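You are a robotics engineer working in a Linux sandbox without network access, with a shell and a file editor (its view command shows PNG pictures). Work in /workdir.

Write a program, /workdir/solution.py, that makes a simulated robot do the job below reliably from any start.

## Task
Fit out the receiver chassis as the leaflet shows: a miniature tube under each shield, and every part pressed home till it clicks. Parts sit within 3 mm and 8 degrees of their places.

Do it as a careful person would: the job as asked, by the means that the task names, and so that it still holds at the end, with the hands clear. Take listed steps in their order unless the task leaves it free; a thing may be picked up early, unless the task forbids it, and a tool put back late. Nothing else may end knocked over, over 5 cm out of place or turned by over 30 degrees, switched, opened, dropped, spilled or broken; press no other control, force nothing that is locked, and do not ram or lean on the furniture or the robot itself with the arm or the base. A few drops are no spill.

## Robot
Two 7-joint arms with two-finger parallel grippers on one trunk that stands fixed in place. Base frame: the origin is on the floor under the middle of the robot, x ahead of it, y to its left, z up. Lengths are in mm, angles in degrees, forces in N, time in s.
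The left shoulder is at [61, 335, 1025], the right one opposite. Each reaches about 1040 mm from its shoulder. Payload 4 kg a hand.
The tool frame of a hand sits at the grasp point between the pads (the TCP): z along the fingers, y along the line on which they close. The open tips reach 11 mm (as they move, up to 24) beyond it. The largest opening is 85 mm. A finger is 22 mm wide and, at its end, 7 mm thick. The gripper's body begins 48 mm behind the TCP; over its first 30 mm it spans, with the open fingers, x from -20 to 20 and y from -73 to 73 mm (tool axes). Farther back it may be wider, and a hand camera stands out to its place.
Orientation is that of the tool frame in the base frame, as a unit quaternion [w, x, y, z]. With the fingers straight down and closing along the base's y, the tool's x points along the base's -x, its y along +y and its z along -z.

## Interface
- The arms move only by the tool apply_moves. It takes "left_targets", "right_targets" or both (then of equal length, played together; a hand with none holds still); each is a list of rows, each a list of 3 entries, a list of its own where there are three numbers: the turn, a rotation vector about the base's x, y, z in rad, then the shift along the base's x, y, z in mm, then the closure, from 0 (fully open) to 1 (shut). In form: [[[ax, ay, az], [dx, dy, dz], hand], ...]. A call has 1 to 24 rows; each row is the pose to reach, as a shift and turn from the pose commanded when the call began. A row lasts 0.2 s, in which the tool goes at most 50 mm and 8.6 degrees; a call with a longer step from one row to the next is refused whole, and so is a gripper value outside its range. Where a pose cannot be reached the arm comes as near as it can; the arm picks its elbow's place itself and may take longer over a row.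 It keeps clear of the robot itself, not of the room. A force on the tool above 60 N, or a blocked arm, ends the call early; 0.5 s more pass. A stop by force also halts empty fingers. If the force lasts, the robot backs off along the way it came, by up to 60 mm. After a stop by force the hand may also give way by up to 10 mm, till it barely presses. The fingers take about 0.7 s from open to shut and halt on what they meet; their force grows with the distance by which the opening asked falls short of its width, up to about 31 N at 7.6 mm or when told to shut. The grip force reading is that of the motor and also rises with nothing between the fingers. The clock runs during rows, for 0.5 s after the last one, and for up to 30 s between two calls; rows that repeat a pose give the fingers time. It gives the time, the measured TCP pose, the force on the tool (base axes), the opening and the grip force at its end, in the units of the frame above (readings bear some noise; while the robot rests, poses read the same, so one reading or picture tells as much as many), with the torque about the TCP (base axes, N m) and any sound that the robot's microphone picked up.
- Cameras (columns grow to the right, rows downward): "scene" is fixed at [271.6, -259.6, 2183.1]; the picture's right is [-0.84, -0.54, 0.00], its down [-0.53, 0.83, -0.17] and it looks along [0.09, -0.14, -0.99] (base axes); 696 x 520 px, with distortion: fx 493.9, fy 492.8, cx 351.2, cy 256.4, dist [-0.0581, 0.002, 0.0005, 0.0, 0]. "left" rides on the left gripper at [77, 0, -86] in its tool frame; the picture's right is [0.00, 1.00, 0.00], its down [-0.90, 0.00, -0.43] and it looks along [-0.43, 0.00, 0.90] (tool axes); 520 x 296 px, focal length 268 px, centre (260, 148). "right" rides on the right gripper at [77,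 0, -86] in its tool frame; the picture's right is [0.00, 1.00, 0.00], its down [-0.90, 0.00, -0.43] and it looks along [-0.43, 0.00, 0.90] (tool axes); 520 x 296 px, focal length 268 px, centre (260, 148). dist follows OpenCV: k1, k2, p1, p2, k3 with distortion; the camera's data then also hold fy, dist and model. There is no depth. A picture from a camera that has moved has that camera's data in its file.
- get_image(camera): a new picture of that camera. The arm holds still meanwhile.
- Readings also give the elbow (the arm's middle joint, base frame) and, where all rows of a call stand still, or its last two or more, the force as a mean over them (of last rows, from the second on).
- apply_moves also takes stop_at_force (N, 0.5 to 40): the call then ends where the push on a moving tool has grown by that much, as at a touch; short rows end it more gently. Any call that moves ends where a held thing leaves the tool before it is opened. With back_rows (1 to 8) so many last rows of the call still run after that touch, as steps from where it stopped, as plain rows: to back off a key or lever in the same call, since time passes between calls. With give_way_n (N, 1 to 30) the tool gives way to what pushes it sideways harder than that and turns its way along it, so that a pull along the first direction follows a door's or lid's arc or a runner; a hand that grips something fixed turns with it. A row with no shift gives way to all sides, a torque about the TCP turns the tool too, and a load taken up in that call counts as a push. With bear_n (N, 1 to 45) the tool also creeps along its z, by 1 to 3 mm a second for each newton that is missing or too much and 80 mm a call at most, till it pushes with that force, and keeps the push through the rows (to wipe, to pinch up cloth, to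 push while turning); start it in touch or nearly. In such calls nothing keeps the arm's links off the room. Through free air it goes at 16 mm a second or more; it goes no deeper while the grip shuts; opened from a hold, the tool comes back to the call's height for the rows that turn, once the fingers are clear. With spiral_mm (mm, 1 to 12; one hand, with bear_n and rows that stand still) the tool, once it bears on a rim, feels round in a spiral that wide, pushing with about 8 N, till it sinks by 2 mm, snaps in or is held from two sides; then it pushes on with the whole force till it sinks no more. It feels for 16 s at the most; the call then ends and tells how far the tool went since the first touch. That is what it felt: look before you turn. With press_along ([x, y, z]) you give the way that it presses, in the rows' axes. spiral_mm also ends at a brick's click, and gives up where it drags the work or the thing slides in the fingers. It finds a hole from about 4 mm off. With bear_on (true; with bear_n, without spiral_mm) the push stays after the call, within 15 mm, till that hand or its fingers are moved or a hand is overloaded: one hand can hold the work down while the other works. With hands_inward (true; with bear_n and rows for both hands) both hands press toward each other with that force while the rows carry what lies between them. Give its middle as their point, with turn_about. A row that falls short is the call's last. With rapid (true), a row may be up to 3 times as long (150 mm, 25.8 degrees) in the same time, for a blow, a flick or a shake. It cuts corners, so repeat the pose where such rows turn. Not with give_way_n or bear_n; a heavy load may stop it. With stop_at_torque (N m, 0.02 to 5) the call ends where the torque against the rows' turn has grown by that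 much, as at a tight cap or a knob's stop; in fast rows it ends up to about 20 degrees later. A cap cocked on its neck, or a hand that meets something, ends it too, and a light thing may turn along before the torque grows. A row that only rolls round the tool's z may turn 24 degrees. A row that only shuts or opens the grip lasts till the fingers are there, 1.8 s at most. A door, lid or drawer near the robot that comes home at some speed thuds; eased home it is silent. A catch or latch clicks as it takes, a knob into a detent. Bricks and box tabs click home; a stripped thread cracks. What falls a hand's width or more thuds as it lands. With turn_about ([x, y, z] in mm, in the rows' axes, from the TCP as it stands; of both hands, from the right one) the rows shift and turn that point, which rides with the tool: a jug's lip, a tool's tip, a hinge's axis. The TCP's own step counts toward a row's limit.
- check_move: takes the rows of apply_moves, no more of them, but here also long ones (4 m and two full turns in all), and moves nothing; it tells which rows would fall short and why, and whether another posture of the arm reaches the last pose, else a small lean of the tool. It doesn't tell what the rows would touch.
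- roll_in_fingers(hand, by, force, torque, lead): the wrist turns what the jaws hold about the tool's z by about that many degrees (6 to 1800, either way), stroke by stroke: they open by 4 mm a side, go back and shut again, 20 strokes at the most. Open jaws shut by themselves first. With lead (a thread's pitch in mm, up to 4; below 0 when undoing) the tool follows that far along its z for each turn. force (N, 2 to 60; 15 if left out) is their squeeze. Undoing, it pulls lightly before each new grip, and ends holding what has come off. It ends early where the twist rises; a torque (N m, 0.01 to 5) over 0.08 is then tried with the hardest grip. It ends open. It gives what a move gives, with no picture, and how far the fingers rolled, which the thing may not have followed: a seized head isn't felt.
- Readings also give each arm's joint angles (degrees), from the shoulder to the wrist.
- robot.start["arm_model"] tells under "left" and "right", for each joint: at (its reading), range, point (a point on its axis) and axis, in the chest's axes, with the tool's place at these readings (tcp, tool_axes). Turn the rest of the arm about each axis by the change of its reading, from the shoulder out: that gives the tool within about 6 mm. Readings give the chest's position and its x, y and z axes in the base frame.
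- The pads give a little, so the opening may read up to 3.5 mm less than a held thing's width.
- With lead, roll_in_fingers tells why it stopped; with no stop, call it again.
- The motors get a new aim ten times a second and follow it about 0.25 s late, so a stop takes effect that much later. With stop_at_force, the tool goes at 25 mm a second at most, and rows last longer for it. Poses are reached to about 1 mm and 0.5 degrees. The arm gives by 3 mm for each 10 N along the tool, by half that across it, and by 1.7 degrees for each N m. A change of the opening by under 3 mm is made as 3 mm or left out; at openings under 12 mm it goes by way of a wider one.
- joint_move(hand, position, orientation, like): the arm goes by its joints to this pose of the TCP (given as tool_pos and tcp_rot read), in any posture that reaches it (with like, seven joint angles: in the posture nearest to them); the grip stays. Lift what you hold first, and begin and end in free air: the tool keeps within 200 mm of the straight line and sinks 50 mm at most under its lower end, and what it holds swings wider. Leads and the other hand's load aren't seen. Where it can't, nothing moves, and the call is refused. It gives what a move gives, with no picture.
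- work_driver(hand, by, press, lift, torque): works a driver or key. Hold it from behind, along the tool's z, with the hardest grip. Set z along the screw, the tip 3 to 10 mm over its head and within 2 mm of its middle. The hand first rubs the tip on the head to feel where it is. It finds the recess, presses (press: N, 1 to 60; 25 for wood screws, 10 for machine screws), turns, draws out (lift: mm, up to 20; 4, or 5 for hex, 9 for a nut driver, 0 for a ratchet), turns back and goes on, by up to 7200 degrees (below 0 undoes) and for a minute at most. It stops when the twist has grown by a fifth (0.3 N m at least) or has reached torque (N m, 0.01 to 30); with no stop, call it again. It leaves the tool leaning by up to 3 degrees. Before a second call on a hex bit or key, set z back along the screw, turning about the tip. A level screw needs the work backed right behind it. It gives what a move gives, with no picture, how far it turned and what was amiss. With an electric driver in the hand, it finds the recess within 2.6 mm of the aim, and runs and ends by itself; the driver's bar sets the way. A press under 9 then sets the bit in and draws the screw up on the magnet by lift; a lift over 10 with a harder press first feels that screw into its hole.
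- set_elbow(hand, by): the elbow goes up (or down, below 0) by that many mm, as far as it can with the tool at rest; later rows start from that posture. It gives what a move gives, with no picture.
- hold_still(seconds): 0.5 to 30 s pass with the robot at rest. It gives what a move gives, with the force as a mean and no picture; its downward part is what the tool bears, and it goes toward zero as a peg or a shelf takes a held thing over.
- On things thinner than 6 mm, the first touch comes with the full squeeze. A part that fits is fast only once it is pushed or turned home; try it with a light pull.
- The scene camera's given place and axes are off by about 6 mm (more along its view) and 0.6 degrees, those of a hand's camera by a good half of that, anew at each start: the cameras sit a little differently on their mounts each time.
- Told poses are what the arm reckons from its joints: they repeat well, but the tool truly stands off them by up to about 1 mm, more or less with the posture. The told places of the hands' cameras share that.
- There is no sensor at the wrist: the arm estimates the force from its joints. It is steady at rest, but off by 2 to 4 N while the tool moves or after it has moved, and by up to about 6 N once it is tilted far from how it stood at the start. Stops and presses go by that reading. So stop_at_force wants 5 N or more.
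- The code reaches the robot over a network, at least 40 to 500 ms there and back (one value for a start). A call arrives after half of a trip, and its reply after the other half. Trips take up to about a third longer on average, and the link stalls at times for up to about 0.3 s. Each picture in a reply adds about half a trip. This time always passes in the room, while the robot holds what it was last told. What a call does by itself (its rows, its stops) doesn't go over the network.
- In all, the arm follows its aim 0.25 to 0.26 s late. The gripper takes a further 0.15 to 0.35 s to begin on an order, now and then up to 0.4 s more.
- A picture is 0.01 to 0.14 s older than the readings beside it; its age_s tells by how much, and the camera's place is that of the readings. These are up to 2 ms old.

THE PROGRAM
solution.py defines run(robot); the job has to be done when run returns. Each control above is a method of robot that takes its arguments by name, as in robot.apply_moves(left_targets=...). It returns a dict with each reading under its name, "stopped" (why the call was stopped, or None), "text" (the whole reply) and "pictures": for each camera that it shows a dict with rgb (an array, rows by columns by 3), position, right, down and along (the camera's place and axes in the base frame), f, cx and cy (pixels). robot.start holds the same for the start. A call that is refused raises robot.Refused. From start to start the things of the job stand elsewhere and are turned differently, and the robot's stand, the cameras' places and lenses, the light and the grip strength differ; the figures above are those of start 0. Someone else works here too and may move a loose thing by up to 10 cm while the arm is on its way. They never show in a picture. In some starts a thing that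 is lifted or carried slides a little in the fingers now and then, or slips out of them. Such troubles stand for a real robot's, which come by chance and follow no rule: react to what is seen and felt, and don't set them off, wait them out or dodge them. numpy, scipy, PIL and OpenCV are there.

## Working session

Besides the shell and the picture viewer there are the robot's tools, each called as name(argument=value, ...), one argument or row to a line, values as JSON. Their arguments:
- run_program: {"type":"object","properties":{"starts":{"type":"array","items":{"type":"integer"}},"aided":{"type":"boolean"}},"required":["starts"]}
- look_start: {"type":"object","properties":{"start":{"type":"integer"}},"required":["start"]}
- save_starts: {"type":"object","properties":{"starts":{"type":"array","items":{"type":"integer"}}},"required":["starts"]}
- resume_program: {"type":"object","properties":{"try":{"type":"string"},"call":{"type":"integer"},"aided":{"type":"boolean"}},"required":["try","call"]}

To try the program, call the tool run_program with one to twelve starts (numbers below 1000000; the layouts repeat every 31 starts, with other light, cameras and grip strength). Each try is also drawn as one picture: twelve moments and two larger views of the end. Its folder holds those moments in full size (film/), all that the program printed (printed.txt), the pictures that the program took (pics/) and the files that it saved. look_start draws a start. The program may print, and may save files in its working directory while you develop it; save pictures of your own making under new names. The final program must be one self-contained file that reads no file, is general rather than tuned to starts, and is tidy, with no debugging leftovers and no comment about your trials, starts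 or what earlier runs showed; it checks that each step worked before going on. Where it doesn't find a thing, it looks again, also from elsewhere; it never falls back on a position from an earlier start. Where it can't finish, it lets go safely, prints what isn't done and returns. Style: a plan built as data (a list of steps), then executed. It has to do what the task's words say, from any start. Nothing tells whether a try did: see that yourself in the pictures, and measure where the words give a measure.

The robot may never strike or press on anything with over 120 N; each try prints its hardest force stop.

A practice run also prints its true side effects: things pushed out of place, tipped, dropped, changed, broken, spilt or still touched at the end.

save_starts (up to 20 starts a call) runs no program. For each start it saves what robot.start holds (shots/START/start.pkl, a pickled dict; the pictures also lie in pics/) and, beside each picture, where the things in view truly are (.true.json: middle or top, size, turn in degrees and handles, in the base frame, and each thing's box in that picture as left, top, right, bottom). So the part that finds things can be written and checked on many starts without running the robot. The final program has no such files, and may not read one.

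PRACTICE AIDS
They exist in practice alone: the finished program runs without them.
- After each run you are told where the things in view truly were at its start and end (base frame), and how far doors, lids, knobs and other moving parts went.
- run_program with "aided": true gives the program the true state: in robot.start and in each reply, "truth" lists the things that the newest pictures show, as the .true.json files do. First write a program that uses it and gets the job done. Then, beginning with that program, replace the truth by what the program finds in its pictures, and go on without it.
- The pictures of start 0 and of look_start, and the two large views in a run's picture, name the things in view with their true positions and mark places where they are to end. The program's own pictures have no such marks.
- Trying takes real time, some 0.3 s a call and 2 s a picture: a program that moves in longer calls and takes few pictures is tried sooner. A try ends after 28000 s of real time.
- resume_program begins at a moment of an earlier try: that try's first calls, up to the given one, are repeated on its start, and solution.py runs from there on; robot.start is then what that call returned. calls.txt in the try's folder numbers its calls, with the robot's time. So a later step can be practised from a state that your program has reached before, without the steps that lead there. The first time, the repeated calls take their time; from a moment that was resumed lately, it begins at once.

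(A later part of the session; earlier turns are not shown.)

```bash
cd /workdir && ls && wc -l src/*.py && cat src/a_geometry.py src/b_kit.py src/c_vision.py
```

```text
__pycache__
dev
pics
runs
shots
solution.py
src
start0
v
   81 src/a_geometry.py
  186 src/b_kit.py
  187 src/c_vision.py
  158 src/c_with_colours.py
  169 src/d_arm.py
  169 src/e_room.py
  352 src/f_job.py
 1302 total
"""Fits out the receiver chassis in the order of its leaflet.

The hand cameras find the chassis, the racks and the parts by fitting their outlines to the pictures.
Lengths are in mm, angles in degrees, forces in N. A pose is a 4 x 4 matrix in the base frame.
"""
from contextlib import suppress
from copy import copy
from dataclasses import dataclass, replace
from functools import lru_cache
from itertools import chain, product

import cv2
import numpy as np
from scipy.spatial.transform import Rotation

UP = np.array([0.0, 0.0, 1.0])


class Setback(Exception):
    """A move or a check that did not work out."""


# ---------------------------------------------------------------- geometry

def turn(vector):
    return Rotation.from_rotvec(vector, degrees=True).as_matrix()


def turn_vector(matrix):
    return Rotation.from_matrix(matrix).as_rotvec(degrees=True)


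def pose(position=(0, 0, 0), rotation=np.eye(3)):
    matrix = np.eye(4)
    matrix[:3, :3], matrix[:3, 3] = rotation, position
    return matrix


def level_pose(x, y, z, yaw=0.0):
    return pose((x, y, z), turn((0, 0, yaw)))


def inverse(matrix):
    return np.linalg.inv(matrix)


def moved(matrix, points):
    return np.asarray(points, float) @ matrix[:3, :3].T + matrix[:3, 3]


def shifted(matrix, by):
    return pose(by) @ matrix


def yaw_of(matrix):
    return np.degrees(np.arctan2(matrix[1, 0], matrix[0, 0]))


def length(vector):
    return np.linalg.norm(vector, axis=-1)


def unit(vector):
    return vector / np.maximum(length(vector), 1e-9)[..., None]


def leaning(yaw, tilt):
    """Tool axes with the fingers leaning outward from straight down and the camera on the far side."""
    return turn((0, 0, yaw)) @ turn((0, -tilt, 0)) @ np.diag([1.0, -1.0, -1.0])


def lathe(*profile, at=(0, 0), sides=32):
    """Corners of a round body, given as pairs of height and radius."""
    angle = (np.arange(sides) + 0.5) * 2 * np.pi / sides
    return np.array([(at[0] + r * np.cos(a), at[1] + r * np.sin(a), z) for z, r in profile for a in angle])


def block(half_x, half_y, *heights, at=(0, 0)):
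    return np.array([(at[0] + a * half_x, at[1] + b * half_y, z) for z in heights for a in (-1, 1) for b in (-1, 1)], float)


# ---------------------------------------------------------------- the kit

# A shape is a list of convex pieces, from the bottom up. Each comes with the mix of red, green and blue
# that is greater inside its outline than outside. HIDES marks a piece that only covers what is behind it.
DARK, LIGHT = (-0.33, -0.33, -0.33), (0.33, 0.33, 0.33)
REDDER, GREENER, BLUER, YELLOWER = (1, -1, 0), (-1, 1, 0), (-0.8, 0, 0.8), (0.4, 0.4, -0.8)
LESS_BLUE, MORE_RED, WOODEN, HIDES = (0, 0, -1), (1, 0, 0), (1.5, -1.5, 0), None


# A profile runs round a part from the middle of its lower end to the middle of its top, as steps of height,
# radius and finish. A finish is the mean and the spread of the logarithms of brightness, red and blue against green.
FINISHES = {
    'black': ((3.5, -0.01, -0.04), (0.45, 0.08, 0.1)),
    'glass': ((4.1, 0.0, -0.09), (0.5, 0.07, 0.07)),
    'pins': ((4.45, 0.0, -0.04), (0.6, 0.06, 0.06)),
    'metal': ((4.55, 0.02, -0.04), (0.45, 0.06, 0.08)),
    'dull': ((4.3, 0.02, -0.06), (0.22, 0.06, 0.08)),
    'bright': ((5.15, -0.01, 0.02), (0.45, 0.03, 0.04)),
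    'brass': ((5.2, 0.04, -0.25), (0.4, 0.07, 0.2)),
    'brown': ((3.8, 0.38, -0.2), (0.5, 0.2, 0.15)),
    'red': ((4.4, 0.85, -0.02), (0.5, 0.3, 0.07)),
    'yellow': ((4.9, 0.1, -0.75), (0.4, 0.07, 0.25)),
    'green': ((4.6, -0.45, -0.35), (0.4, 0.13, 0.14)),
    'blue': ((4.45, -0.42, 0.6), (0.4, 0.2, 0.16)),
}


@dataclass
class Kind:
    shape: list
    profile: tuple = ()
    width: float = 0.0      # between the fingers
    grips: tuple = ()       # heights above the foot at which it can be held
    plug: float = 0.0       # how far it reaches below its foot
    travel: float = 0.0     # how far it moves from entering its place to being home
    flats: float = 10.0     # the angle between two ways of taking it
    first_flat: float = 0.0

    @property
    def top(self):
        return max(points[:, 2].max() for points, _ in self.shape)

    @property
    def corners(self):
        return np.vstack([points for points, _ in self.shape] + [lathe((-self.plug, self.profile[0][1]), sides=12)])


def octal(shape, profile, width, grips):
    return Kind(shape, ((-12, 9.5, 'pins'), (0, 11, 'pins'), *profile), width, grips, plug=12, travel=12)


def metal_tube(mix, finish):
    return octal([(lathe((0, 15.5), (9, 15.6)), DARK if mix is DARK else HIDES),
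                  (lathe((9, 12.8), (51, 12.8), (53, 12), (54, 10.5)), mix)],
                 ((0, 15.5, 'black'), (6, 15.5, 'black'), (10, 12.8, finish), (53, 12.8, finish), (54, 0, finish)), 25.9, (40, 44))


def coil_can(mix, finish):
    return Kind([(block(11, 11, 0, 40), HIDES), (block(11.1, 11.1, 40, 52), mix), (lathe((52, 2.6)), DARK)],
                ((-8, 5, 'pins'), (0, 6, 'pins'), (0, 11, 'bright'), (40, 11, 'metal'), (52, 11, finish), (52, 0, finish)),
                22, (36, 42), plug=8, travel=8, flats=90)


KINDS = {
    'capacitor': octal([(lathe((0, 17), (8, 17)), DARK), (lathe((8, 17), (69, 17)), BLUER), (lathe((69.5, 14)), MORE_RED)],
                       ((0, 17, 'black'), (9, 17, 'black'), (69, 17, 'blue'), (69.5, 14, 'blue'), (69.5, 0, 'bright')),
                       34.3, (52, 58)),
    'tall tube': octal([(lathe((0, 15.5), (21, 15.5)), DARK), (lathe((21, 17), (72, 17)), DARK),
                        (lathe((72, 17), (77, 15.8), (82, 13), (86, 8), (88, 2)), DARK)],
                       ((0, 15.5, 'black'), (22, 16, 'black'), (74, 17, 'glass'), (83, 12, 'black'), (88, 0, 'black')),
                       34.3, (58, 64)),
    'short tube': octal([(lathe((0, 15.5), (21, 15.5)), DARK), (lathe((21, 14), (52, 14)), DARK),
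                         (lathe((52, 14), (57, 13), (61, 10.7), (64.5, 6.3), (66, 2)), DARK)],
                        ((0, 15.5, 'brown'), (22, 15.5, 'brown'), (53, 14, 'glass'), (62, 10, 'black'), (66, 0, 'black')),
                        28, (42, 46)),
    'black tube': metal_tube(DARK, 'black'),
    'red tube': metal_tube(REDDER, 'red'),
    'miniature tube': Kind([(lathe((0, 9), (34, 9)), DARK), (lathe((34, 8.6), (39, 8.4), (42, 6.5), (47, 1.5)), DARK)],
                           ((-7, 5, 'pins'), (0, 5.5, 'pins'), (34, 6.5, 'glass'), (34, 8.6, 'black'), (40, 7.5, 'black'), (44, 0, 'black')),
                           17.8, (26, 30), plug=7, travel=7),
    'shield': Kind([(lathe((0, 12.7), (55, 12.7)), BLUER), (lathe((56, 11.1)), LIGHT), (lathe((56, 5)), DARK)],
                   ((0, 9.5, 'black'), (0, 12.7, 'metal'), (8, 12.7, 'pins'), (46, 12.7, 'metal'), (56, 12.7, 'dull'),
                    (56, 5, 'pins'), (56, 0, 'black')),
                   25, (40, 44), travel=55, flats=36, first_flat=18),
    'red can': coil_can(REDDER, 'red'),
    'yellow can': coil_can(YELLOWER, 'yellow'),
    'green can': coil_can(GREENER, 'green'),
    'knob': Kind([(lathe((0, 14.7), (2.5, 14.7)), DARK), (lathe((2.5, 12), (19.5, 12)), DARK), (lathe((19.7, 8.1)), LIGHT)],
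                 ((0, 14.7, 'brown'), (2.5, 14.7, 'brown'), (3, 12, 'brown'), (19.5, 12, 'brown'), (19.7, 8, 'brown'), (19.7, 0, 'brass')),
                 24.1, (12,), travel=13),
}

# Places on the chassis: x to the rear, y to the left, z above the plate.
OCTAL = [(52, 51.7 - 46.5 * i, 4) for i in range(5)]
MINIATURE = [(-4, y, 7) for y in (132, 44, -44, -132)]
SQUARE = [(-4, y, 2.5) for y in (88, 0, -88)]
SHAFTS = [(-58, y, 3.2) for y in (90, 0, -90)]

CHASSIS = Kind([(block(85.1, 160.1, -48, 0), HIDES), (block(85.1, 160.1, 0), LIGHT)]
               + [(lathe((0, 16.85), (3.5, 16.85), at=at), DARK) for at in OCTAL]
               + [(lathe((0, 10.3), (6.5, 10.3), at=at), DARK) for at in MINIATURE]
               + [(block(11.86, 11.86, 0, 2.5, at=at), DARK) for at in SQUARE]
               + [(lathe((0, 5.3), at=(-25, at[1])), LESS_BLUE) for at in SQUARE]
               + [(lathe((0, 7), (3.5, 7), at=at, sides=6), DARK) for at in SHAFTS]
               + [(lathe((3.5, 3), (16, 3), at=at), HIDES) for at in SHAFTS])
TRANSFORMER = Kind([(block(25, 32, 0, 44), HIDES), (block(21, 28, 44, 62), HIDES)])
TRANSFORMER_AT = (52, 118, 0)
CHASSIS_HEIGHT, RACK_HEIGHT = 48, 15
WALL_Y = -690
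FIRST_LOOK = (660, -160, 788)

# How the kit comes packed: the left and the right slot of each row, from the rear.
SLOTS = [(x, y, 0) for x in (104, 52, 0, -52, -104) for y in (25, -25)]
PACKING = {
    'left': ('tall tube', 'black tube', 'yellow can', 'red tube', 'shield', 'miniature tube',
             'miniature tube', 'shield', 'knob', 'knob'),
    'right': ('capacitor', 'short tube', 'red can', 'green can', 'miniature tube', 'shield',
              'shield', 'miniature tube', 'knob'),
}
RACKS = {side: Kind([(block(130, 50, -RACK_HEIGHT, 0), WOODEN)]
                    + [(lathe((2, KINDS[name].plug), at=at), HIDES) for name, at in zip(names, SLOTS) if KINDS[name].plug])
         for side, names in PACKING.items()}

# The leaflet, step by step: a part and its place on the chassis.
PLAN = ([*zip(('capacitor', 'tall tube', 'short tube', 'black tube', 'red tube'), OCTAL)]
        + [('miniature tube', at) for at in MINIATURE]
        + [('shield', (x, y, 0)) for x, y, _ in MINIATURE]
        + [*zip(('red can', 'yellow can', 'green can'), SQUARE)]
        + [('knob', at) for at in SHAFTS])


class Thing:
    """Something that stands free, or rides on a rack, on the chassis or in a hand."""

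    def __init__(self, name, kind, place, on=None):
        self.name, self.kind, self.place, self.on = name, kind, place, on

    @property
    def pose(self):
        return self.place if self.on is None else self.on.pose @ self.place

    @pose.setter
    def pose(self, matrix):
        self.place = matrix if self.on is None else inverse(self.on.pose) @ matrix

    @property
    def position(self):
        return self.pose[:3, 3]

    @property
    def middle(self):
        return moved(self.pose, UP * self.kind.top / 2)

    @property
    def stands(self):
        return self.pose[2, 2] > np.cos(np.radians(3))

    def attach(self, to):
        matrix = self.pose
        self.on = to
        self.pose = matrix


def open_pads(opening):
    """The dark pads of the wide open fingers, in the tool frame."""
    rounded = ((10.7, -25.8), (10.7, 7.2), (9.5, 10), (6.7, 11.2))
    return Kind([(np.vstack([block(x, 0.8, z, at=(0, side * (opening / 2 + 0.85))) for x, z in rounded]), DARK)
                 for side in (-1, 1)])


def finger_tip(opening):
    return np.interp(opening, (0, 35, 60, 85), (24, 23, 19.5, 11.2))


def finger_pieces(opening):
    """Convex pieces of both fingers in the tool frame."""
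    half, tip = opening / 2, finger_tip(opening)
    pieces = []
    for side in (-1, 1):
        pieces += [block(11, 3.5, tip - 37, tip, at=(0, side * (half + 3.5))),
                   block(7, 3.5, tip - 42, tip - 6, at=(0, side * (half + 10))),
                   np.vstack([block(14, 12, tip - 40, tip - 57, at=(0, side * (half + 19))),
                              block(19, 26, -70, at=(0, side * 42))])]
    return pieces


# ---------------------------------------------------------------- seeing

def told_camera(data):
    return pose(data['position'], Rotation.from_matrix(np.c_[data['right'], data['down'], data['along']]).as_matrix())


class Picture:
    """A picture of a hand camera, with the pose of the tool at that time."""

    def __init__(self, data, arm):
        self.rgb = np.asarray(data['rgb'], np.float32)
        self.focal, self.centre = data['f'], np.array([data['cx'], data['cy']]) - 0.5
        self.size = np.array(self.rgb.shape[1::-1])
        self.arm, self.opening, self.load = arm, arm.opening, arm.load
        self.tool = shifted(told_camera(data) @ inverse(arm.told_mount), arm.bias)

    @property
    def camera(self):
        return self.tool @ self.arm.mount

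    @property
    def eye(self):
        return self.camera[:3, 3]

    def local(self, points):
        return (points - self.eye) @ self.camera[:3, :3]

    def pixels(self, points):
        local = self.local(points)
        return local[..., :2] / np.maximum(local[..., 2:], 1) * self.focal + self.centre

    def cells(self, points):
        """The rows and the columns of the pixels nearest to points."""
        pixels = np.clip(np.round(self.pixels(points)).astype(int), 0, self.size - 1)
        return pixels[..., 1], pixels[..., 0]

    def colours(self, pixels, image=None):
        pixels = pixels.astype(np.float32)
        return cv2.remap(self.rgb if image is None else image, pixels[..., 0], pixels[..., 1], cv2.INTER_LINEAR,
                         borderMode=cv2.BORDER_REPLICATE)

    def inside(self, pixels, margin):
        return np.all((pixels >= margin) & (pixels <= self.size - 1 - margin), axis=-1)

    def hull(self, points):
        """The corners that make up the outline of a convex piece, and their pixels; None if out of view."""
        if self.local(points)[:, 2].min() < 8:
            return None
        pixels = self.pixels(points)
        if np.any(pixels.max(0) < 0) or np.any(pixels.min(0) > self.size):
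            return None
        order = cv2.convexHull(pixels.astype(np.float32), returnPoints=False)[:, 0]
        return points[order], pixels[order]

    def paint(self, things):
        """Which piece shows in each pixel, numbered from back to front, and the list of these pieces."""

        def depth(thing):
            return {'rack': 2e6, 'chassis': 1e6}.get(thing.name, length((thing.position - self.eye)[:2]))

        pieces = [(thing, moved(thing.pose, points), mix)
                  for thing in sorted(things, key=depth, reverse=True) if thing is not self.load
                  for points, mix in thing.kind.shape]
        pieces += [(None, moved(self.tool, points), HIDES) for points in finger_pieces(self.opening)]
        pieces += [(thing, moved(thing.pose, points), mix)
                   for thing in things if thing is self.load for points, mix in thing.kind.shape]
        numbers, shown = np.zeros(self.size[::-1], np.uint8), []
        for thing, points, mix in pieces:
            hull = self.hull(points)
            if hull is not None:
                shown.append((thing, *hull, mix))
                cv2.fillConvexPoly(numbers, np.round(hull[1] * 8).astype(np.int32), len(shown), shift=3)
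        return numbers, shown

    def between_fingers(self):
        """One in each pixel that the fingers leave clear, else zero."""
        return 1 - cv2.dilate(np.minimum(self.paint([])[0], 1), np.ones((9, 9), np.uint8))

    def outlines(self, wanted, things):
        """Points on the visible outlines of the wanted things: owner, point, outward normal and colour mix."""
        numbers, shown = self.paint(things)
        front = cv2.dilate(numbers, np.ones((5, 5), np.uint8))
        rows = [np.zeros((0, 9))]
        for number, (thing, points, pixels, mix) in enumerate(shown, 1):
            if mix is HIDES or thing not in wanted:
                continue
            sides = np.roll(pixels, -1, 0) - pixels
            ends = np.cumsum(length(sides))
            count = int(np.clip(ends[-1] / 5, 10, 240))
            along = (np.arange(count) + 0.5) * ends[-1] / count
            i = np.searchsorted(ends, along)
            back = ((ends[i] - along) / length(sides)[i])[:, None]
            samples = points[i] * back + np.roll(points, -1, 0)[i] * (1 - back)
            normals = unit(sides[i]) @ np.array([[0, -1], [1, 0]])
            seen = self.inside(self.pixels(samples), 4) & (front[self.cells(samples)] <= number)
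            rows.append(np.c_[np.full(count, wanted.index(thing)), samples, normals, np.tile(mix, (count, 1))][seen])
        rows = np.vstack(rows)
        return rows[:, 0].astype(int), rows[:, 1:4], rows[:, 4:6], rows[:, 6:]

    def edges(self, points, normals, mixes, reach):
        """How far out along its normal the edge for each point lies, in pixels; nan where there is none."""
        offsets = np.arange(-reach - 1, reach + 1.01, 0.25)
        lines = self.pixels(points)[:, None] + offsets[None, :, None] * normals[:, None]
        tangents = (normals @ np.array([[0, 1], [-1, 0]]))[:, None]
        values = np.einsum('nkc,nc->nk', sum(self.colours(lines + t * tangents) for t in (-1, 0, 1)) / 3, mixes)
        drops, offsets = values[:, :-8] - values[:, 8:], offsets[4:-4]
        best = np.argmax(drops * (1 - 0.3 * (offsets / reach) ** 2), axis=1)
        peak = drops[np.arange(len(best)), best]
        weights = np.maximum(drops - 0.6 * peak[:, None], 0) * (abs(offsets - offsets[best, None]) < 1.6)
        found = (weights * offsets).sum(1) / (weights.sum(1) + 1e-9)
        return np.where((peak > 10) & (abs(offsets[best]) < reach), found, np.nan)


def fit(pictures, doubts, things, reaches=(4, 3, 2, 2), calibrate=None):
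    """Moves things until their outlines lie on the edges in the pictures.

    doubts gives for each thing how far it may be off: three lengths and three angles. With calibrate,
    that arm's camera mount is fitted too. Returns for each thing the share of its outline that was seen.
    """
    wanted = list(doubts)
    things = wanted + [thing for thing in things if thing not in doubts]
    prior = 1 / np.maximum(np.concatenate([*doubts.values(), (6, 6, 6, 0.6, 0.6, 0.6) if calibrate else np.zeros(6)]), 1e-4) ** 2
    change = np.zeros(len(prior))
    for reach in reaches:
        slopes, gaps, owners = [np.zeros((0, len(prior)))], [np.zeros(0)], [np.zeros(0, int)]
        for picture in pictures:
            owner, points, normals, mixes = picture.outlines(wanted, things)
            if not len(owner):
                continue
            local = picture.local(points)
            in_camera = np.c_[normals, -(normals * local[:, :2]).sum(1) / local[:, 2]] * picture.focal / local[:, 2:]
            in_base = in_camera @ picture.camera[:3, :3].T
            levers = points - np.array([thing.position for thing in wanted])[owner]
            slope = np.zeros((len(owner), len(wanted) + 1, 6))
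            slope[np.arange(len(owner)), owner] = np.c_[in_base, np.radians(np.cross(levers, in_base))]
            if picture.arm is calibrate:
                slope[:, -1] = -np.c_[in_camera, np.radians(np.cross(local, in_camera))]
            slopes.append(slope.reshape(len(owner), -1))
            gaps.append(picture.edges(points, normals, mixes, reach))
            owners.append(owner)
        slopes, gaps, owners = np.vstack(slopes), np.concatenate(gaps), np.concatenate(owners)
        found, step = np.isfinite(gaps), np.zeros(len(prior))
        for scale in np.geomspace(reach, max(0.5, reach / 5), 6):
            weighted = slopes[found].T / (1 + ((gaps[found] - slopes[found] @ step) / scale) ** 2)
            step = np.linalg.solve(weighted @ slopes[found] + np.diag(prior), weighted @ gaps[found] - prior * change)
        change += step
        for thing, part in zip(wanted, step.reshape(-1, 6)):
            thing.pose = pose(thing.position + part[:3], turn(part[3:]) @ thing.pose[:3, :3])
        if calibrate:
            calibrate.mount = calibrate.mount @ pose(step[-6:-3], turn(step[-3:]))
    close = abs(np.nan_to_num(gaps - slopes @ step, nan=9)) < 1
    return [close[owners == i].sum() / max((owners == i).sum(), 20) for i in range(len(wanted))]


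def search(picture, kind, around, span=140, grain=2.0):
    """The level pose around a point at which the outlines of a kind match the picture best, and its score."""
    yaws = np.arange(-44, 45, 2)
    radius = max(length(points[:, :2]).max() for points, _ in kind.shape)
    pad, half = int(radius / grain) + 2, int((span + radius) / grain)
    x, y = np.meshgrid(*(around[i] + grain * np.arange(-half, half + 1) for i in (0, 1)), indexing='ij')
    clear, layers, total = picture.between_fingers(), {}, 0
    for points, mix in kind.shape:
        if mix is not HIDES:
            corners = cv2.convexHull(points[:, :2].astype(np.float32))[:, 0]
            for start, side in zip(corners, np.roll(corners, -1, 0) - corners):
                n = int(np.ceil(length(side) / grain))
                total += length(side)
                layers.setdefault((mix, 8 * round(points[:, 2].max() / 8)), []).extend(
                    (*(start + side * (k + 0.5) / n), side[1] / n, -side[0] / n) for k in range(n))
    scores = np.zeros((len(yaws), *x.shape), np.float32)
    for (mix, level), samples in layers.items():
        pixels = picture.pixels(np.dstack([x, y, np.full_like(x, around[2] + level)]))
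        values = cv2.GaussianBlur(picture.colours(pixels) @ np.float32(mix), (0, 0), 1.2)
        slope = -np.dstack(np.gradient(values))
        slope *= (picture.inside(pixels, 3) * picture.colours(pixels, clear) / (length(slope) + 4))[..., None]
        samples = np.array(samples)
        for score, yaw in zip(scores, yaws):
            rotation = turn((0, 0, yaw))[:2, :2]
            kernel = np.zeros((2 * pad + 1, 2 * pad + 1, 2), np.float32)
            np.add.at(kernel, tuple((np.round(samples[:, :2] @ rotation.T / grain).astype(int) + pad).T), samples[:, 2:] @ rotation.T)
            for i in (0, 1):
                score += cv2.filter2D(np.float32(slope[..., i]), -1, kernel[..., i], borderType=cv2.BORDER_CONSTANT) / total
    scores[:, np.hypot(x - around[0], y - around[1]) > span] = -1
    k, i, j = np.unravel_index(scores.argmax(), scores.shape)
    return level_pose(x[i, j], y[i, j], around[2], yaws[k]), scores[k, i, j]
```

```bash
cd /workdir && cat src/d_arm.py
```

```text
# ---------------------------------------------------------------- the arms

class Arm:
    UPPER_ARM, FOREARM, HAND = 420.8, 314.5, 309.5
    FREE_AIR = 1020

    def __init__(self, robot, side):
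        self.robot, self.side, self.reply = robot, side, robot.start
        self.sign = 1 if side == 'left' else -1
        self.shoulder = np.array([61.0, 335 * self.sign, 1025])
        self.rest = pose((500, 430 * self.sign, 1050), leaning(0, 25))
        self.bias = np.zeros(3)
        self.closure = float(np.clip(1 - self.opening / 85, 0, 1))
        self.load = None
        self.clicks = 0
        self.mount = self.told_mount = inverse(self.pose) @ told_camera(robot.start['pictures'][side])

    def reading(self, name):
        return np.array(self.reply[f'{self.side}_{name}'], float)

    @property
    def pose(self):
        return pose(self.position, Rotation.from_quat(np.roll(self.reading('tcp_rot'), -1)).as_matrix())

    @property
    def position(self):
        return self.reading('tool_pos') + self.bias

    @property
    def opening(self):
        return float(self.reading('opening'))

    @property
    def force(self):
        return self.reading('wrist_force')

    def command(self, control, **arguments):
        """Gives an order, counts the clicks heard and minds the load; returns why the order was stopped, or None."""
        try:
            self.reply = control(**arguments)
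        except self.robot.Refused as refusal:
            note('refused', refusal)  #D
            raise Setback(f'the {self.side} arm refused a move: {refusal}') from None
        heard, stopped = str(self.reply.get('heard')), self.reply['stopped']
        self.clicks += heard.count('snap') - heard.count('pop')
        log_call(self, arguments)  #D
        if self.load and ('left the tool' in str(stopped) or self.opening < self.load.kind.width / 2):
            raise Setback(f'the {self.unload().name} slipped out of the fingers')
        return stopped

    def unload(self):
        part, self.load = self.load, None
        part.attach(None)
        return part

    def send(self, rows, **options):
        rows = [[np.radians(spin).tolist(), np.asarray(shift, float).tolist(), self.closure] for spin, shift in rows]
        return self.command(self.robot.apply_moves, **{f'{self.side}_targets': rows}, **options)

    def follow(self, *targets, pace=40.0, **options):
        """Goes through the poses in straight lines, at most pace mm a row; returns why it was stopped, or None."""
        start, path = self.pose, []
        for a, b in zip((start, *targets), targets):
            spin, shift = turn_vector(b[:3, :3] @ a[:3, :3].T), b[:3, 3] - a[:3, 3]
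            n = int(np.ceil(max(length(shift) / pace, length(spin) / 7, 1e-6)))
            path += [pose(a[:3, 3] + shift * k / n, turn(spin * k / n) @ a[:3, :3]) for k in range(1, n + 1)]
        while path:
            rows, path = path[:24], path[24:]
            stopped = self.send([(turn_vector(row[:3, :3] @ start[:3, :3].T), row[:3, 3] - start[:3, 3]) for row in rows], **options)
            if stopped:
                return stopped
            start = rows[-1]
        return None

    def move(self, *targets, **options):
        stopped = self.follow(*targets, **options)
        if length(self.position - targets[-1][:3, 3]) > 5:
            raise Setback(f'the {self.side} arm did not get to its aim: {stopped or "it fell short"}')

    def nudge(self, shift, rows=1):
        """Shifts the commanded pose, whatever the tool is bearing on."""
        return self.send([((0, 0, 0), np.asarray(shift) * k / rows) for k in range(1, rows + 1)])

    def swing(self, to):
        """Goes by the joints into the posture that suits a pose, in short steps that stay high, near and off the wall."""
        start, end = self.reading('joint angles'), self.postures(to)[0]
        for joints in np.linspace(start, end, int(abs(end - start).max() / 45) + 2)[1:]:
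            for _ in range(30):
                x, y, z = self.tool_at(joints)[:3, 3]
                joints[:4] += 3 * np.array([y < WALL_Y + 150, z < self.FREE_AIR, 0, x > 740 and joints[3] < 125]) * (-self.sign, -1, 0, 1)
            tool = self.tool_at(joints)
            self.command(self.robot.joint_move, hand=self.side, position=tool[:3, 3].tolist(), like=joints.tolist(),
                         orientation=np.roll(Rotation.from_matrix(tool[:3, :3]).as_quat(), 1).tolist())

    def set_opening(self, opening):
        """Takes effect with the next move."""
        self.closure = float(np.clip(1 - opening / 85, 0, 1))

    def grip(self, opening):
        self.set_opening(opening)
        self.nudge((0, 0, 0))

    def look(self):
        """A picture, taken once the arm has come to rest."""
        before = self.pose  #D
        self.command(self.robot.hold_still, seconds=0.5)
        reply = self.robot.get_image(camera=self.side)
        self.truth = reply.get('truth')  #D
        tool = Picture(reply['pictures'][self.side], self).tool  #D
        note('    settle', *[x for a in (before, self.pose) for x in (length(a[:3, 3] - tool[:3, 3]), length(turn_vector(a[:3, :3] @ tool[:3, :3].T)))])  #D
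        return Picture(reply['pictures'][self.side], self)

    def viewing(self, point, distance, yaw, tilt):
        """The pose from which the camera looks straight at a point."""
        rotation = leaning(yaw, tilt)
        return pose(point - rotation @ moved(self.mount, (0, 0, distance)), rotation)

    def tool_at(self, joints):
        tool, twisting, bending = pose(self.shoulder), self.sign * UP, np.array([0, 1, 0])
        axes = (-twisting, bending, twisting, bending, twisting, bending, twisting)
        for angle, axis, link in zip(joints, axes, (0, self.UPPER_ARM, 0, self.FOREARM, 0, self.HAND, 0)):
            tool = tool @ pose(rotation=turn(angle * axis)) @ pose(UP * link)
        return tool @ level_pose(0, 0, 0, 180)

    def to_wrist(self, tool):
        return tool[:3, 3] - self.HAND * tool[:3, 2] - self.shoulder

    def postures(self, tool):
        """The two sets of joint angles that reach a pose with the elbow up; the first has the wrist farther from its stops."""
        wrist, upper, fore = self.to_wrist(tool), self.UPPER_ARM, self.FOREARM
        stretch = np.clip(length(wrist), 200, upper + fore - 1)
        heading, sink, rise, elbow = np.degrees([np.arctan2(wrist[1], wrist[0]), np.arccos(unit(wrist)[2]),
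                                                 np.arccos((upper ** 2 + stretch ** 2 - fore ** 2) / (2 * upper * stretch)),
                                                 np.arccos((stretch ** 2 - upper ** 2 - fore ** 2) / (2 * upper * fore))])
        hand = leaning(heading, 180 - sink + rise - elbow).T @ tool[:3, :3]
        twist, bend, roll = np.degrees([np.arctan2(-hand[1, 2], -hand[0, 2]), np.arccos(np.clip(hand[2, 2], -1, 1)),
                                        np.arctan2(-hand[2, 1], hand[2, 0])])
        wrists = [(twist, bend, roll), (twist - np.copysign(180, twist), -bend, roll - np.copysign(180, roll))]
        return np.array([(-self.sign * heading, sink - rise, 0, elbow, self.sign * twist, bend, self.sign * roll)
                         for twist, bend, roll in sorted(wrists, key=lambda wrist: abs(wrist[0]) + abs(wrist[2]))])

    def glides_to(self, tool):
        """Whether a pose can be reached in a posture like the present one."""
        postures = self.postures(tool)
        near = np.all(abs(postures - self.reading('joint angles')) < (100, 80, 60, 90, 100, 100, 140), axis=1)
        return np.any(near & (abs(postures[:, [4, 6]]).max(1) < 160))

    def strain(self, tool):
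        """How awkward a pose is for the arm; inf if it is too far, too near or brings the hand to the wall."""
        stretch = length(self.to_wrist(tool))
        to_wall = moved(tool, [(0, 0, 0), (0, 0, -self.HAND), self.mount[:3, 3]])[:, 1].min() - WALL_Y
        if not 420 < stretch < 722 or to_wall < 60:
            return np.inf
        joints = self.postures(tool)[0]
        twist, bend, roll = abs(joints[4:])
        if bend > 110 or max(twist, roll) > 160:
            return np.inf
        excess = ((stretch - 660) / 25, (470 - stretch) / 25, (120 - to_wall) / 20,
                  (joints[0] - 42) / 4, (22 - bend) / 8, (max(twist, roll) - 130) / 12)
        return (np.maximum(excess, 0) ** 2).sum()

    def drawn_in(self):
        """A pose near the present one that is high above the work and well within reach."""
        tool = shifted(self.pose, UP * max(self.FREE_AIR - self.position[2], 0))
        wrist = self.to_wrist(tool)
        radius = np.sqrt(np.clip(length(wrist), 450, 660) ** 2 - wrist[2] ** 2)
        return shifted(tool, (radius / length(wrist[:2]) - 1) * wrist * (1, 1, 0))
```

```bash
cd /workdir && cat src/f_job.py
```

```text
# ---------------------------------------------------------------- the job

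class Bench:
    """What is known of the work on the table, and the moves that get the job done."""
    ATTEMPTS = 10

    def __init__(self, robot):
        self.arms = [Arm(robot, 'right'), Arm(robot, 'left')]
        self.active = self.arms[0]
        self.chassis = Thing('chassis', CHASSIS, pose(FIRST_LOOK))
        self.fixtures = [self.chassis]
        self.things = [self.chassis, Thing('transformer', TRANSFORMER, pose(TRANSFORMER_AT), self.chassis)]
        self.loose, self.mounted = [], []
        self.mat = None

    @property
    def table(self):
        return self.chassis.position[2] - CHASSIS_HEIGHT

    @property
    def clicks(self):
        return sum(arm.clicks for arm in self.arms)

    def relief(self, without=None):
        return Relief([thing for thing in self.things if thing is not without], self.table)

    # ------------------------------------------------------------ moving about

    def use(self, arm):
        """Sends the other arm to rest."""
        if self.active is not arm:
            self.travel(self.active, self.active.rest)
        self.active = arm

    def travel(self, arm, to):
        """Goes to a pose above everything in the way; where the posture has to change much, it does so high up."""
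        relief, points = self.relief(arm.load), hand_points(max(arm.opening, 85 * (1 - arm.closure)))
        if arm.load:
            points = np.vstack([points, moved(arm.load.place, arm.load.kind.corners)])
        if not arm.glides_to(to):
            note('  swing', arm.reading('joint angles'), arm.postures(to)[0])  #D
            arm.follow(*relief.route(arm.pose, arm.drawn_in(), points))
            arm.swing(to)
        arm.move(*relief.route(arm.pose, to, points))

    def free_hand(self):
        """Sets down what the hand holds, or lets go of what it may be touching, and lifts it clear."""
        arm = self.active
        if arm.load:
            self.set_down(arm)
        else:
            arm.grip(arm.opening + 8)
        arm.move(shifted(arm.pose, UP * max(self.table + 170 - arm.position[2], 0)))
        arm.set_opening(85)

    # ------------------------------------------------------------ finding the work

    def survey(self):
        """Finds the chassis and the racks, and calibrates each hand's camera on the way."""
        for arm in self.arms:
            arm.set_opening(85)
            arm.move(pose((480, np.clip(arm.position[1], -450, 450), max(arm.position[2], 1050)), arm.pose[:3, :3]))
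            arm.swing(arm.rest)
        pictures = [self.find(self.active, self.chassis, 400)]
        for arm in self.arms:
            self.use(arm)
            pictures += self.calibrate(arm)
            beside = self.chassis.pose @ pose((10, 260 * arm.sign, RACK_HEIGHT - CHASSIS_HEIGHT))
            rack = Thing('rack', RACKS[arm.side], beside)
            parts = [Thing(name, KINDS[name], pose(slot), rack) for name, slot in zip(PACKING[arm.side], SLOTS)]
            self.fixtures.append(rack)
            self.things += [rack, *parts]
            self.loose += parts
            pictures.append(self.find(arm, rack, 310))
        self.mat = Mat(pictures, self.things, self.table)

    def find(self, arm, fixture, distance):
        """Looks for the chassis or a rack, also from other places; returns the picture that showed it."""
        believed = fixture.pose
        for offset in ((0, 0, 0), (0, -120, 0), (0, 120, 0), (60, 0, 0), (-80, 0, 0)):
            self.travel(arm, arm.viewing(fixture.position + offset, distance, 0, 25))
            picture = arm.look()
            for rise in (0, -15, 15):
                fixture.pose, score = search(picture, fixture.kind, believed[:3, 3] + offset + UP * rise)
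                seen, = fit([picture], {fixture: (10, 10, 10, 0, 0, 5)}, self.things, (6, 4, 3, 2))
                note('find', fixture.name, score, seen, fixture.position, yaw_of(fixture.pose))  #D
                if score > 0.3 and seen > 0.55:
                    return picture
            fixture.pose = believed
        raise Setback(f'the {fixture.name} is nowhere to be seen')

    def calibrate(self, arm):
        """Fits the camera's mount to views of the chassis from several sides, then to the open fingers."""
        first = arm is self.arms[0]
        views = (((0, 0), 40, 25), ((0, 0), 10, 8), ((0, 0), 0, 42), ((0, -100), -35, 25)) if first else (
            ((10, 150), 15, 25), ((10, 100), -20, 42), ((0, 40), -55, 25), ((0, 100), -25, 10))
        known, free = self.chassis.pose, {self.chassis: (10, 10, 10, 0, 0, 3)}
        for distance, enough in ((270, 0.9), (285, 0.8), (260, 0.6)):
            arm.mount, self.chassis.pose, pictures = arm.told_mount, known, []
            for at, yaw, tilt in views:
                arm.move(arm.viewing(moved(known, (*at, 0)), distance, yaw, tilt))
                pictures.append(arm.look())
            seen, = fit(pictures, free, self.things, (14, 10, 6, 4, 3, 2, 2), calibrate=arm)
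            blend = copy(pictures[-1])
            pads = Thing('pads', open_pads(arm.opening), blend.tool)
            blend.rgb, blend.load = np.mean([picture.rgb for picture in pictures], axis=0), pads
            shown, = fit([blend], {pads: (3, 3, 3, 0, 0, 0)}, [], (7, 5, 3, 2, 2))
            note('calibrate', seen, shown, inverse(blend.tool) @ pads.pose[:, 3])  #D
            if shown > 0.5:
                arm.mount = inverse(pads.pose) @ blend.tool @ arm.mount
            if seen > enough and shown > 2 * (enough - 0.6):
                fit(pictures, free, self.things)
                if not first:
                    arm.bias = known[:3, 3] - self.chassis.position
                    self.chassis.pose = shifted(self.chassis.pose, arm.bias)
                note('chassis', self.chassis.position, yaw_of(self.chassis.pose), arm.bias)  #D
                return pictures
        raise Setback(f'the {arm.side} camera does not show the chassis clearly')

    def confirm(self, arm, picture, fixture):
        """Trims the pose of the chassis or a rack to a close picture, or looks for it anew."""
        seen, = fit([picture], {fixture: (3.5, 3.5, 1.5, 0, 0, 0.4)}, self.things, (12, 6, 4, 3, 2))
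        note('  confirm', fixture.name, seen)  #D
        if seen < 0.4:
            self.find(arm, fixture, 340)
            raise Setback(f'the {fixture.name} was not where it had been')

    # ------------------------------------------------------------ finding a part again

    def pictures_of(self, point):
        """Four pictures of a point, from easy poses and from sides as different as can be."""
        views = {arm: [arm.viewing(point, 280, yaw, tilt) for yaw in (0, -30, 30, -60, 60, -90, 90) for tilt in (25, 12, 0, 35, 45)]
                 for arm in self.arms}
        views = {arm: [tool for tool in tools if arm.strain(tool) < 2] for arm, tools in views.items()}
        arm = max(views, key=lambda arm: len(views[arm]) + 5 * (arm is self.active))
        self.use(arm)
        arm.set_opening(85)
        pictures = []
        for _ in range(min(4, len(views[arm]))):
            def novelty(tool):
                return min((length((tool @ arm.mount)[:3, 3] - picture.eye) for picture in pictures), default=0)

            self.travel(arm, max(views[arm], key=novelty))
            pictures.append(arm.look())
        return pictures

    def seek(self, part, goal):
        """Looks for a part where it was last known, then wherever the pictures hint at it, then all over the table."""
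        ground = Relief([Thing('top', Kind([(fixture.kind.shape[0][0] * (0.97, 0.97, 1), HIDES)]), fixture.pose)
                         for fixture in self.fixtures], self.table)
        hunt, point, examined = Hunt(part, self.things, self.mat, ground), part.middle, []
        likely = [part.pose] * int(part.on is not None) + [shifted(goal.pose, UP * height) for height in (0, 3, 6)]
        elsewhere = sorted(box_points((600, 780), (-460, 140), (0, 0), 200), key=lambda spot: abs(spot[1] - point[1]))
        part.on, part.place = None, pose()
        for _ in range(8):
            examined.append(np.r_[point[:2], ground.heights(point) + 20])
            for picture in self.pictures_of(examined[-1]):
                hunt.add(picture)
                keep(self, picture, 'seek', part)  #D
            matches = hunt.matches(box_points((490, 930), (-680, 400), (0, 0), 6), likely)
            note('seek', part.name, examined[-1], *[x for score, thing in matches[:3] for x in (score, thing.middle, thing.pose[:3, 2])])  #D
            hints = [thing for score, thing in matches if score > 0.05 and min(length((examined - thing.middle)[:, :2])) > 60]
            score, best = matches[0]
            if score > 0.15 and best not in hints:
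                part.pose = best.pose
                judge(self, part)  #D
                return
            point = hints[0].middle if hints else elsewhere.pop(0)
        part.pose = pose(examined[0])
        raise Setback(f'the {part.name} is nowhere to be seen')

    def stand_up(self, part):
        """Moves a part that has fallen or is hemmed in to free ground, upright if the hold allows it."""
        grasp = best_grasp(self.arms, chain(side_grasps(part), end_grasps(part)), [part.pose], self.relief(part))
        if not grasp:
            raise Setback(f'there is no room to take the {part.name}')
        note('stand up', part.name, grasp.arm.side, grasp.cost, grasp.width, grasp.play, grasp.hold[:3, 2], (part.pose @ grasp.hold)[:3, 2])  #D
        self.use(grasp.arm)
        self.pick(part, grasp)
        self.set_down(grasp.arm)

    def set_down(self, arm):
        opening = min(arm.opening + 10, 85)
        tool = best_rest(arm, opening, self.relief(arm.load), self.mat)
        self.travel(arm, shifted(tool, UP * 20))
        stopped = arm.follow(shifted(tool, -8 * UP), pace=3, stop_at_force=6)
        note('  down', bool(stopped), arm.position - tool[:3, 3], arm.reading('joint angles'))  #D
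        self.let_go(arm, opening)

    # ------------------------------------------------------------ one part

    def mount(self, name, at):
        """Brings a part to its place and presses it till it clicks; after a setback it finds the part and tries again."""
        goal = Thing(name, KINDS[name], pose(at), self.chassis)
        part = min((part for part in self.loose if part.name == name), key=lambda part: length(part.position - goal.position))
        due, reasons = self.clicks + 1, []
        for attempt in range(self.ATTEMPTS):
            try:
                if attempt:
                    self.free_hand()
                    self.seek(part, goal)
                if self.clicks < due or not part.stands or length(part.position - goal.position) > 5:
                    grasp = part.stands and best_grasp(self.arms, upright_grasps(part.kind), (part.pose, goal.pose), self.relief(part))
                    if not grasp:
                        self.stand_up(part)
                        continue
                    self.take(part, grasp)
                    due = self.clicks + 1
                    self.put(grasp.arm, part, goal, due)
                    self.let_go(grasp.arm, grasp.opening)
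                part.on, part.place = self.chassis, goal.place
                if self.clicks < due:
                    self.press_on_top(part, due)
                self.loose.remove(part)
                self.mounted.append(part)
                return
            except Setback as setback:
                note('SETBACK', name, setback)  #D
                reasons.append(str(setback))
                if reasons.count(reasons[-1]) > 3:
                    raise
        raise Setback(f'the {name} could not be brought to its place')

    def take(self, part, grasp):
        """Looks at a standing part from close by and picks it up."""
        arm, kind = grasp.arm, part.kind
        self.use(arm)
        arm.set_opening(grasp.opening + 20)
        self.travel(arm, shifted(part.pose @ grasp.hold, UP * (kind.top - kind.grips[0] + 50)))
        picture = arm.look()
        before = part.position.copy()  #D
        if part.on:
            self.confirm(arm, picture, part.on)
        middle = part.position.copy()  #D
        seen, = fit([picture], {part: (2, 2, 0, 0, 0, 0)}, self.things, (4, 3, 2) if part.on else (8, 5, 3, 2))
        note('take', part.name, arm.side, middle - before, seen, part.position - middle, arm.reading('joint angles'))  #D
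        keep(self, picture, 'look', part)  #D
        if seen < 0.25:
            raise Setback(f'the {part.name} is not where it was')
        self.pick(part, grasp)

    def pick(self, part, grasp):
        arm, kind, tool = grasp.arm, part.kind, part.pose @ grasp.hold
        above = shifted(tool, UP * (moved(part.pose, kind.corners)[:, 2].max() + 31 - tool[2, 3]))
        arm.set_opening(grasp.opening)
        if length(arm.position - above[:3, 3]) < 60 and part.stands:
            arm.move(above, pace=20)
        else:
            self.travel(arm, above)
        arm.move(tool, pace=5, stop_at_force=8)
        arm.grip(0)
        note('  gripped', arm.position - tool[:3, 3], arm.opening, arm.reading('grip_force'), arm.force)  #D
        if not -2.5 < arm.opening - grasp.width < (2.5 if part.stands else 7):
            raise Setback(f'the fingers did not close on the {part.name}')
        part.attach(arm)
        part.place[1, 3] -= moved(part.place, UP * (kind.top - kind.plug) / 2)[1]
        arm.load = part
        arm.move(shifted(arm.pose, UP * (min(kind.travel, 20) + 6)), pace=6)

    def put(self, arm, part, goal, due):
        kind = part.kind

        def above(height):
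            return shifted(goal.pose @ inverse(part.place), UP * height)

        def height():
            return part.position[2] - goal.position[2]

        self.travel(arm, above(kind.travel + 20))
        picture = arm.look()
        before = goal.position.copy()  #D
        self.confirm(arm, picture, self.chassis)
        note('  hover', goal.position - before, arm.opening, arm.reading('joint angles'))  #D
        keep(self, picture, 'hover', part)  #D
        arm.move(above(kind.travel + 11), pace=5)
        free = arm.force
        stopped = arm.follow(above(kind.travel + 3), pace=3, stop_at_force=6)
        note('  aimed', part.position - goal.position, free)  #D
        if not stopped:
            stopped = arm.follow(above(-1), pace=2 if kind.travel < 20 else 4, stop_at_force=6)
        note('  in', bool(stopped), part.position - goal.position, arm.force - free, self.clicks >= due)  #D
        self.press(arm, free, due, height() + 3)
        note('  home', part.position - goal.position, arm.force - free, self.clicks >= due)  #D
        if self.clicks < due and height() > 4:
            raise Setback(f'the {part.name} does not go in')

    def press(self, arm, free, due, depth):
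        """Pushes down, by depth at most, until it clicks; then eases off. The arm tends to spring outward under load."""
        start, pushed, trim = arm.position, np.zeros(3), np.zeros(3)
        outward = unit((start - arm.shoulder) * (1, 1, 0))
        for _ in range(16):
            load, gone = arm.force - free, arm.position - start
            if self.clicks >= due or load[2] > 26 or -gone[2] > depth:
                break
            trim += (0.1 * load - 0.4 * gone) * (1, 1, 0)
            aim = trim + UP * (pushed[2] - 3) - 0.33 * outward * (gone[2] - pushed[2] + 2)
            stopped, pushed = arm.nudge(aim - pushed), aim
            note('    press', arm.position - start, arm.force - free, trim[:2], self.clicks >= due, arm.opening)  #D
            if stopped:
                return
        arm.nudge(arm.position - start - pushed + UP / 2, rows=3)

    def let_go(self, arm, opening):
        arm.unload()
        arm.grip(opening)
        arm.move(shifted(arm.pose, UP * 35), pace=12)

    def press_on_top(self, part, due):
        """Presses a part that stands in its place home with the shut fingertips."""
        grasp = best_grasp([self.active], pressing_grasps(part.kind), [part.pose], self.relief(part))
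        if not grasp:
            raise Setback(f'there is no room to press the {part.name}')
        arm, tool = grasp.arm, part.pose @ grasp.hold
        self.travel(arm, shifted(tool, UP * 35))
        arm.grip(0)
        arm.move(shifted(tool, UP * 14), pace=8)
        free = arm.force
        stopped = arm.follow(shifted(tool, -2 * UP), pace=3, stop_at_force=6)
        note('  top', bool(stopped), arm.position - tool[:3, 3], arm.force - free)  #D
        self.press(arm, free, due, arm.position[2] - tool[2, 3] + 4)
        note('  topped', arm.position - tool[:3, 3], self.clicks >= due)  #D
        arm.move(shifted(arm.pose, UP * 25), pace=12)
        if self.clicks < due:
            raise Setback(f'the {part.name} does not click')

    def press_again(self):
        """Where a part was heard to pop out of its catch, presses the mounted parts in turn until it has clicked again."""
        for part in reversed(self.mounted):
            if self.clicks < len(self.mounted):
                with suppress(Setback):
                    self.press_on_top(part, self.clicks + 1)
        if self.clicks < len(self.mounted):
            raise Setback('a part has come loose and does not click again')

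    def withdraw(self):
        self.free_hand()
        self.travel(self.active, self.active.rest)


def run(robot):
    bench = Bench(robot)
    try:
        bench.survey()
        for name, at in PLAN:
            bench.mount(name, at)
        bench.press_again()
    except Setback as setback:
        print(f'Stopped: {setback}. Not mounted: {", ".join(name for name, _ in PLAN[len(bench.mounted):]) or "none"}.')
    try:
        bench.withdraw()
    except Setback as setback:
        print(f'The hand is not at rest: {setback}.')
```

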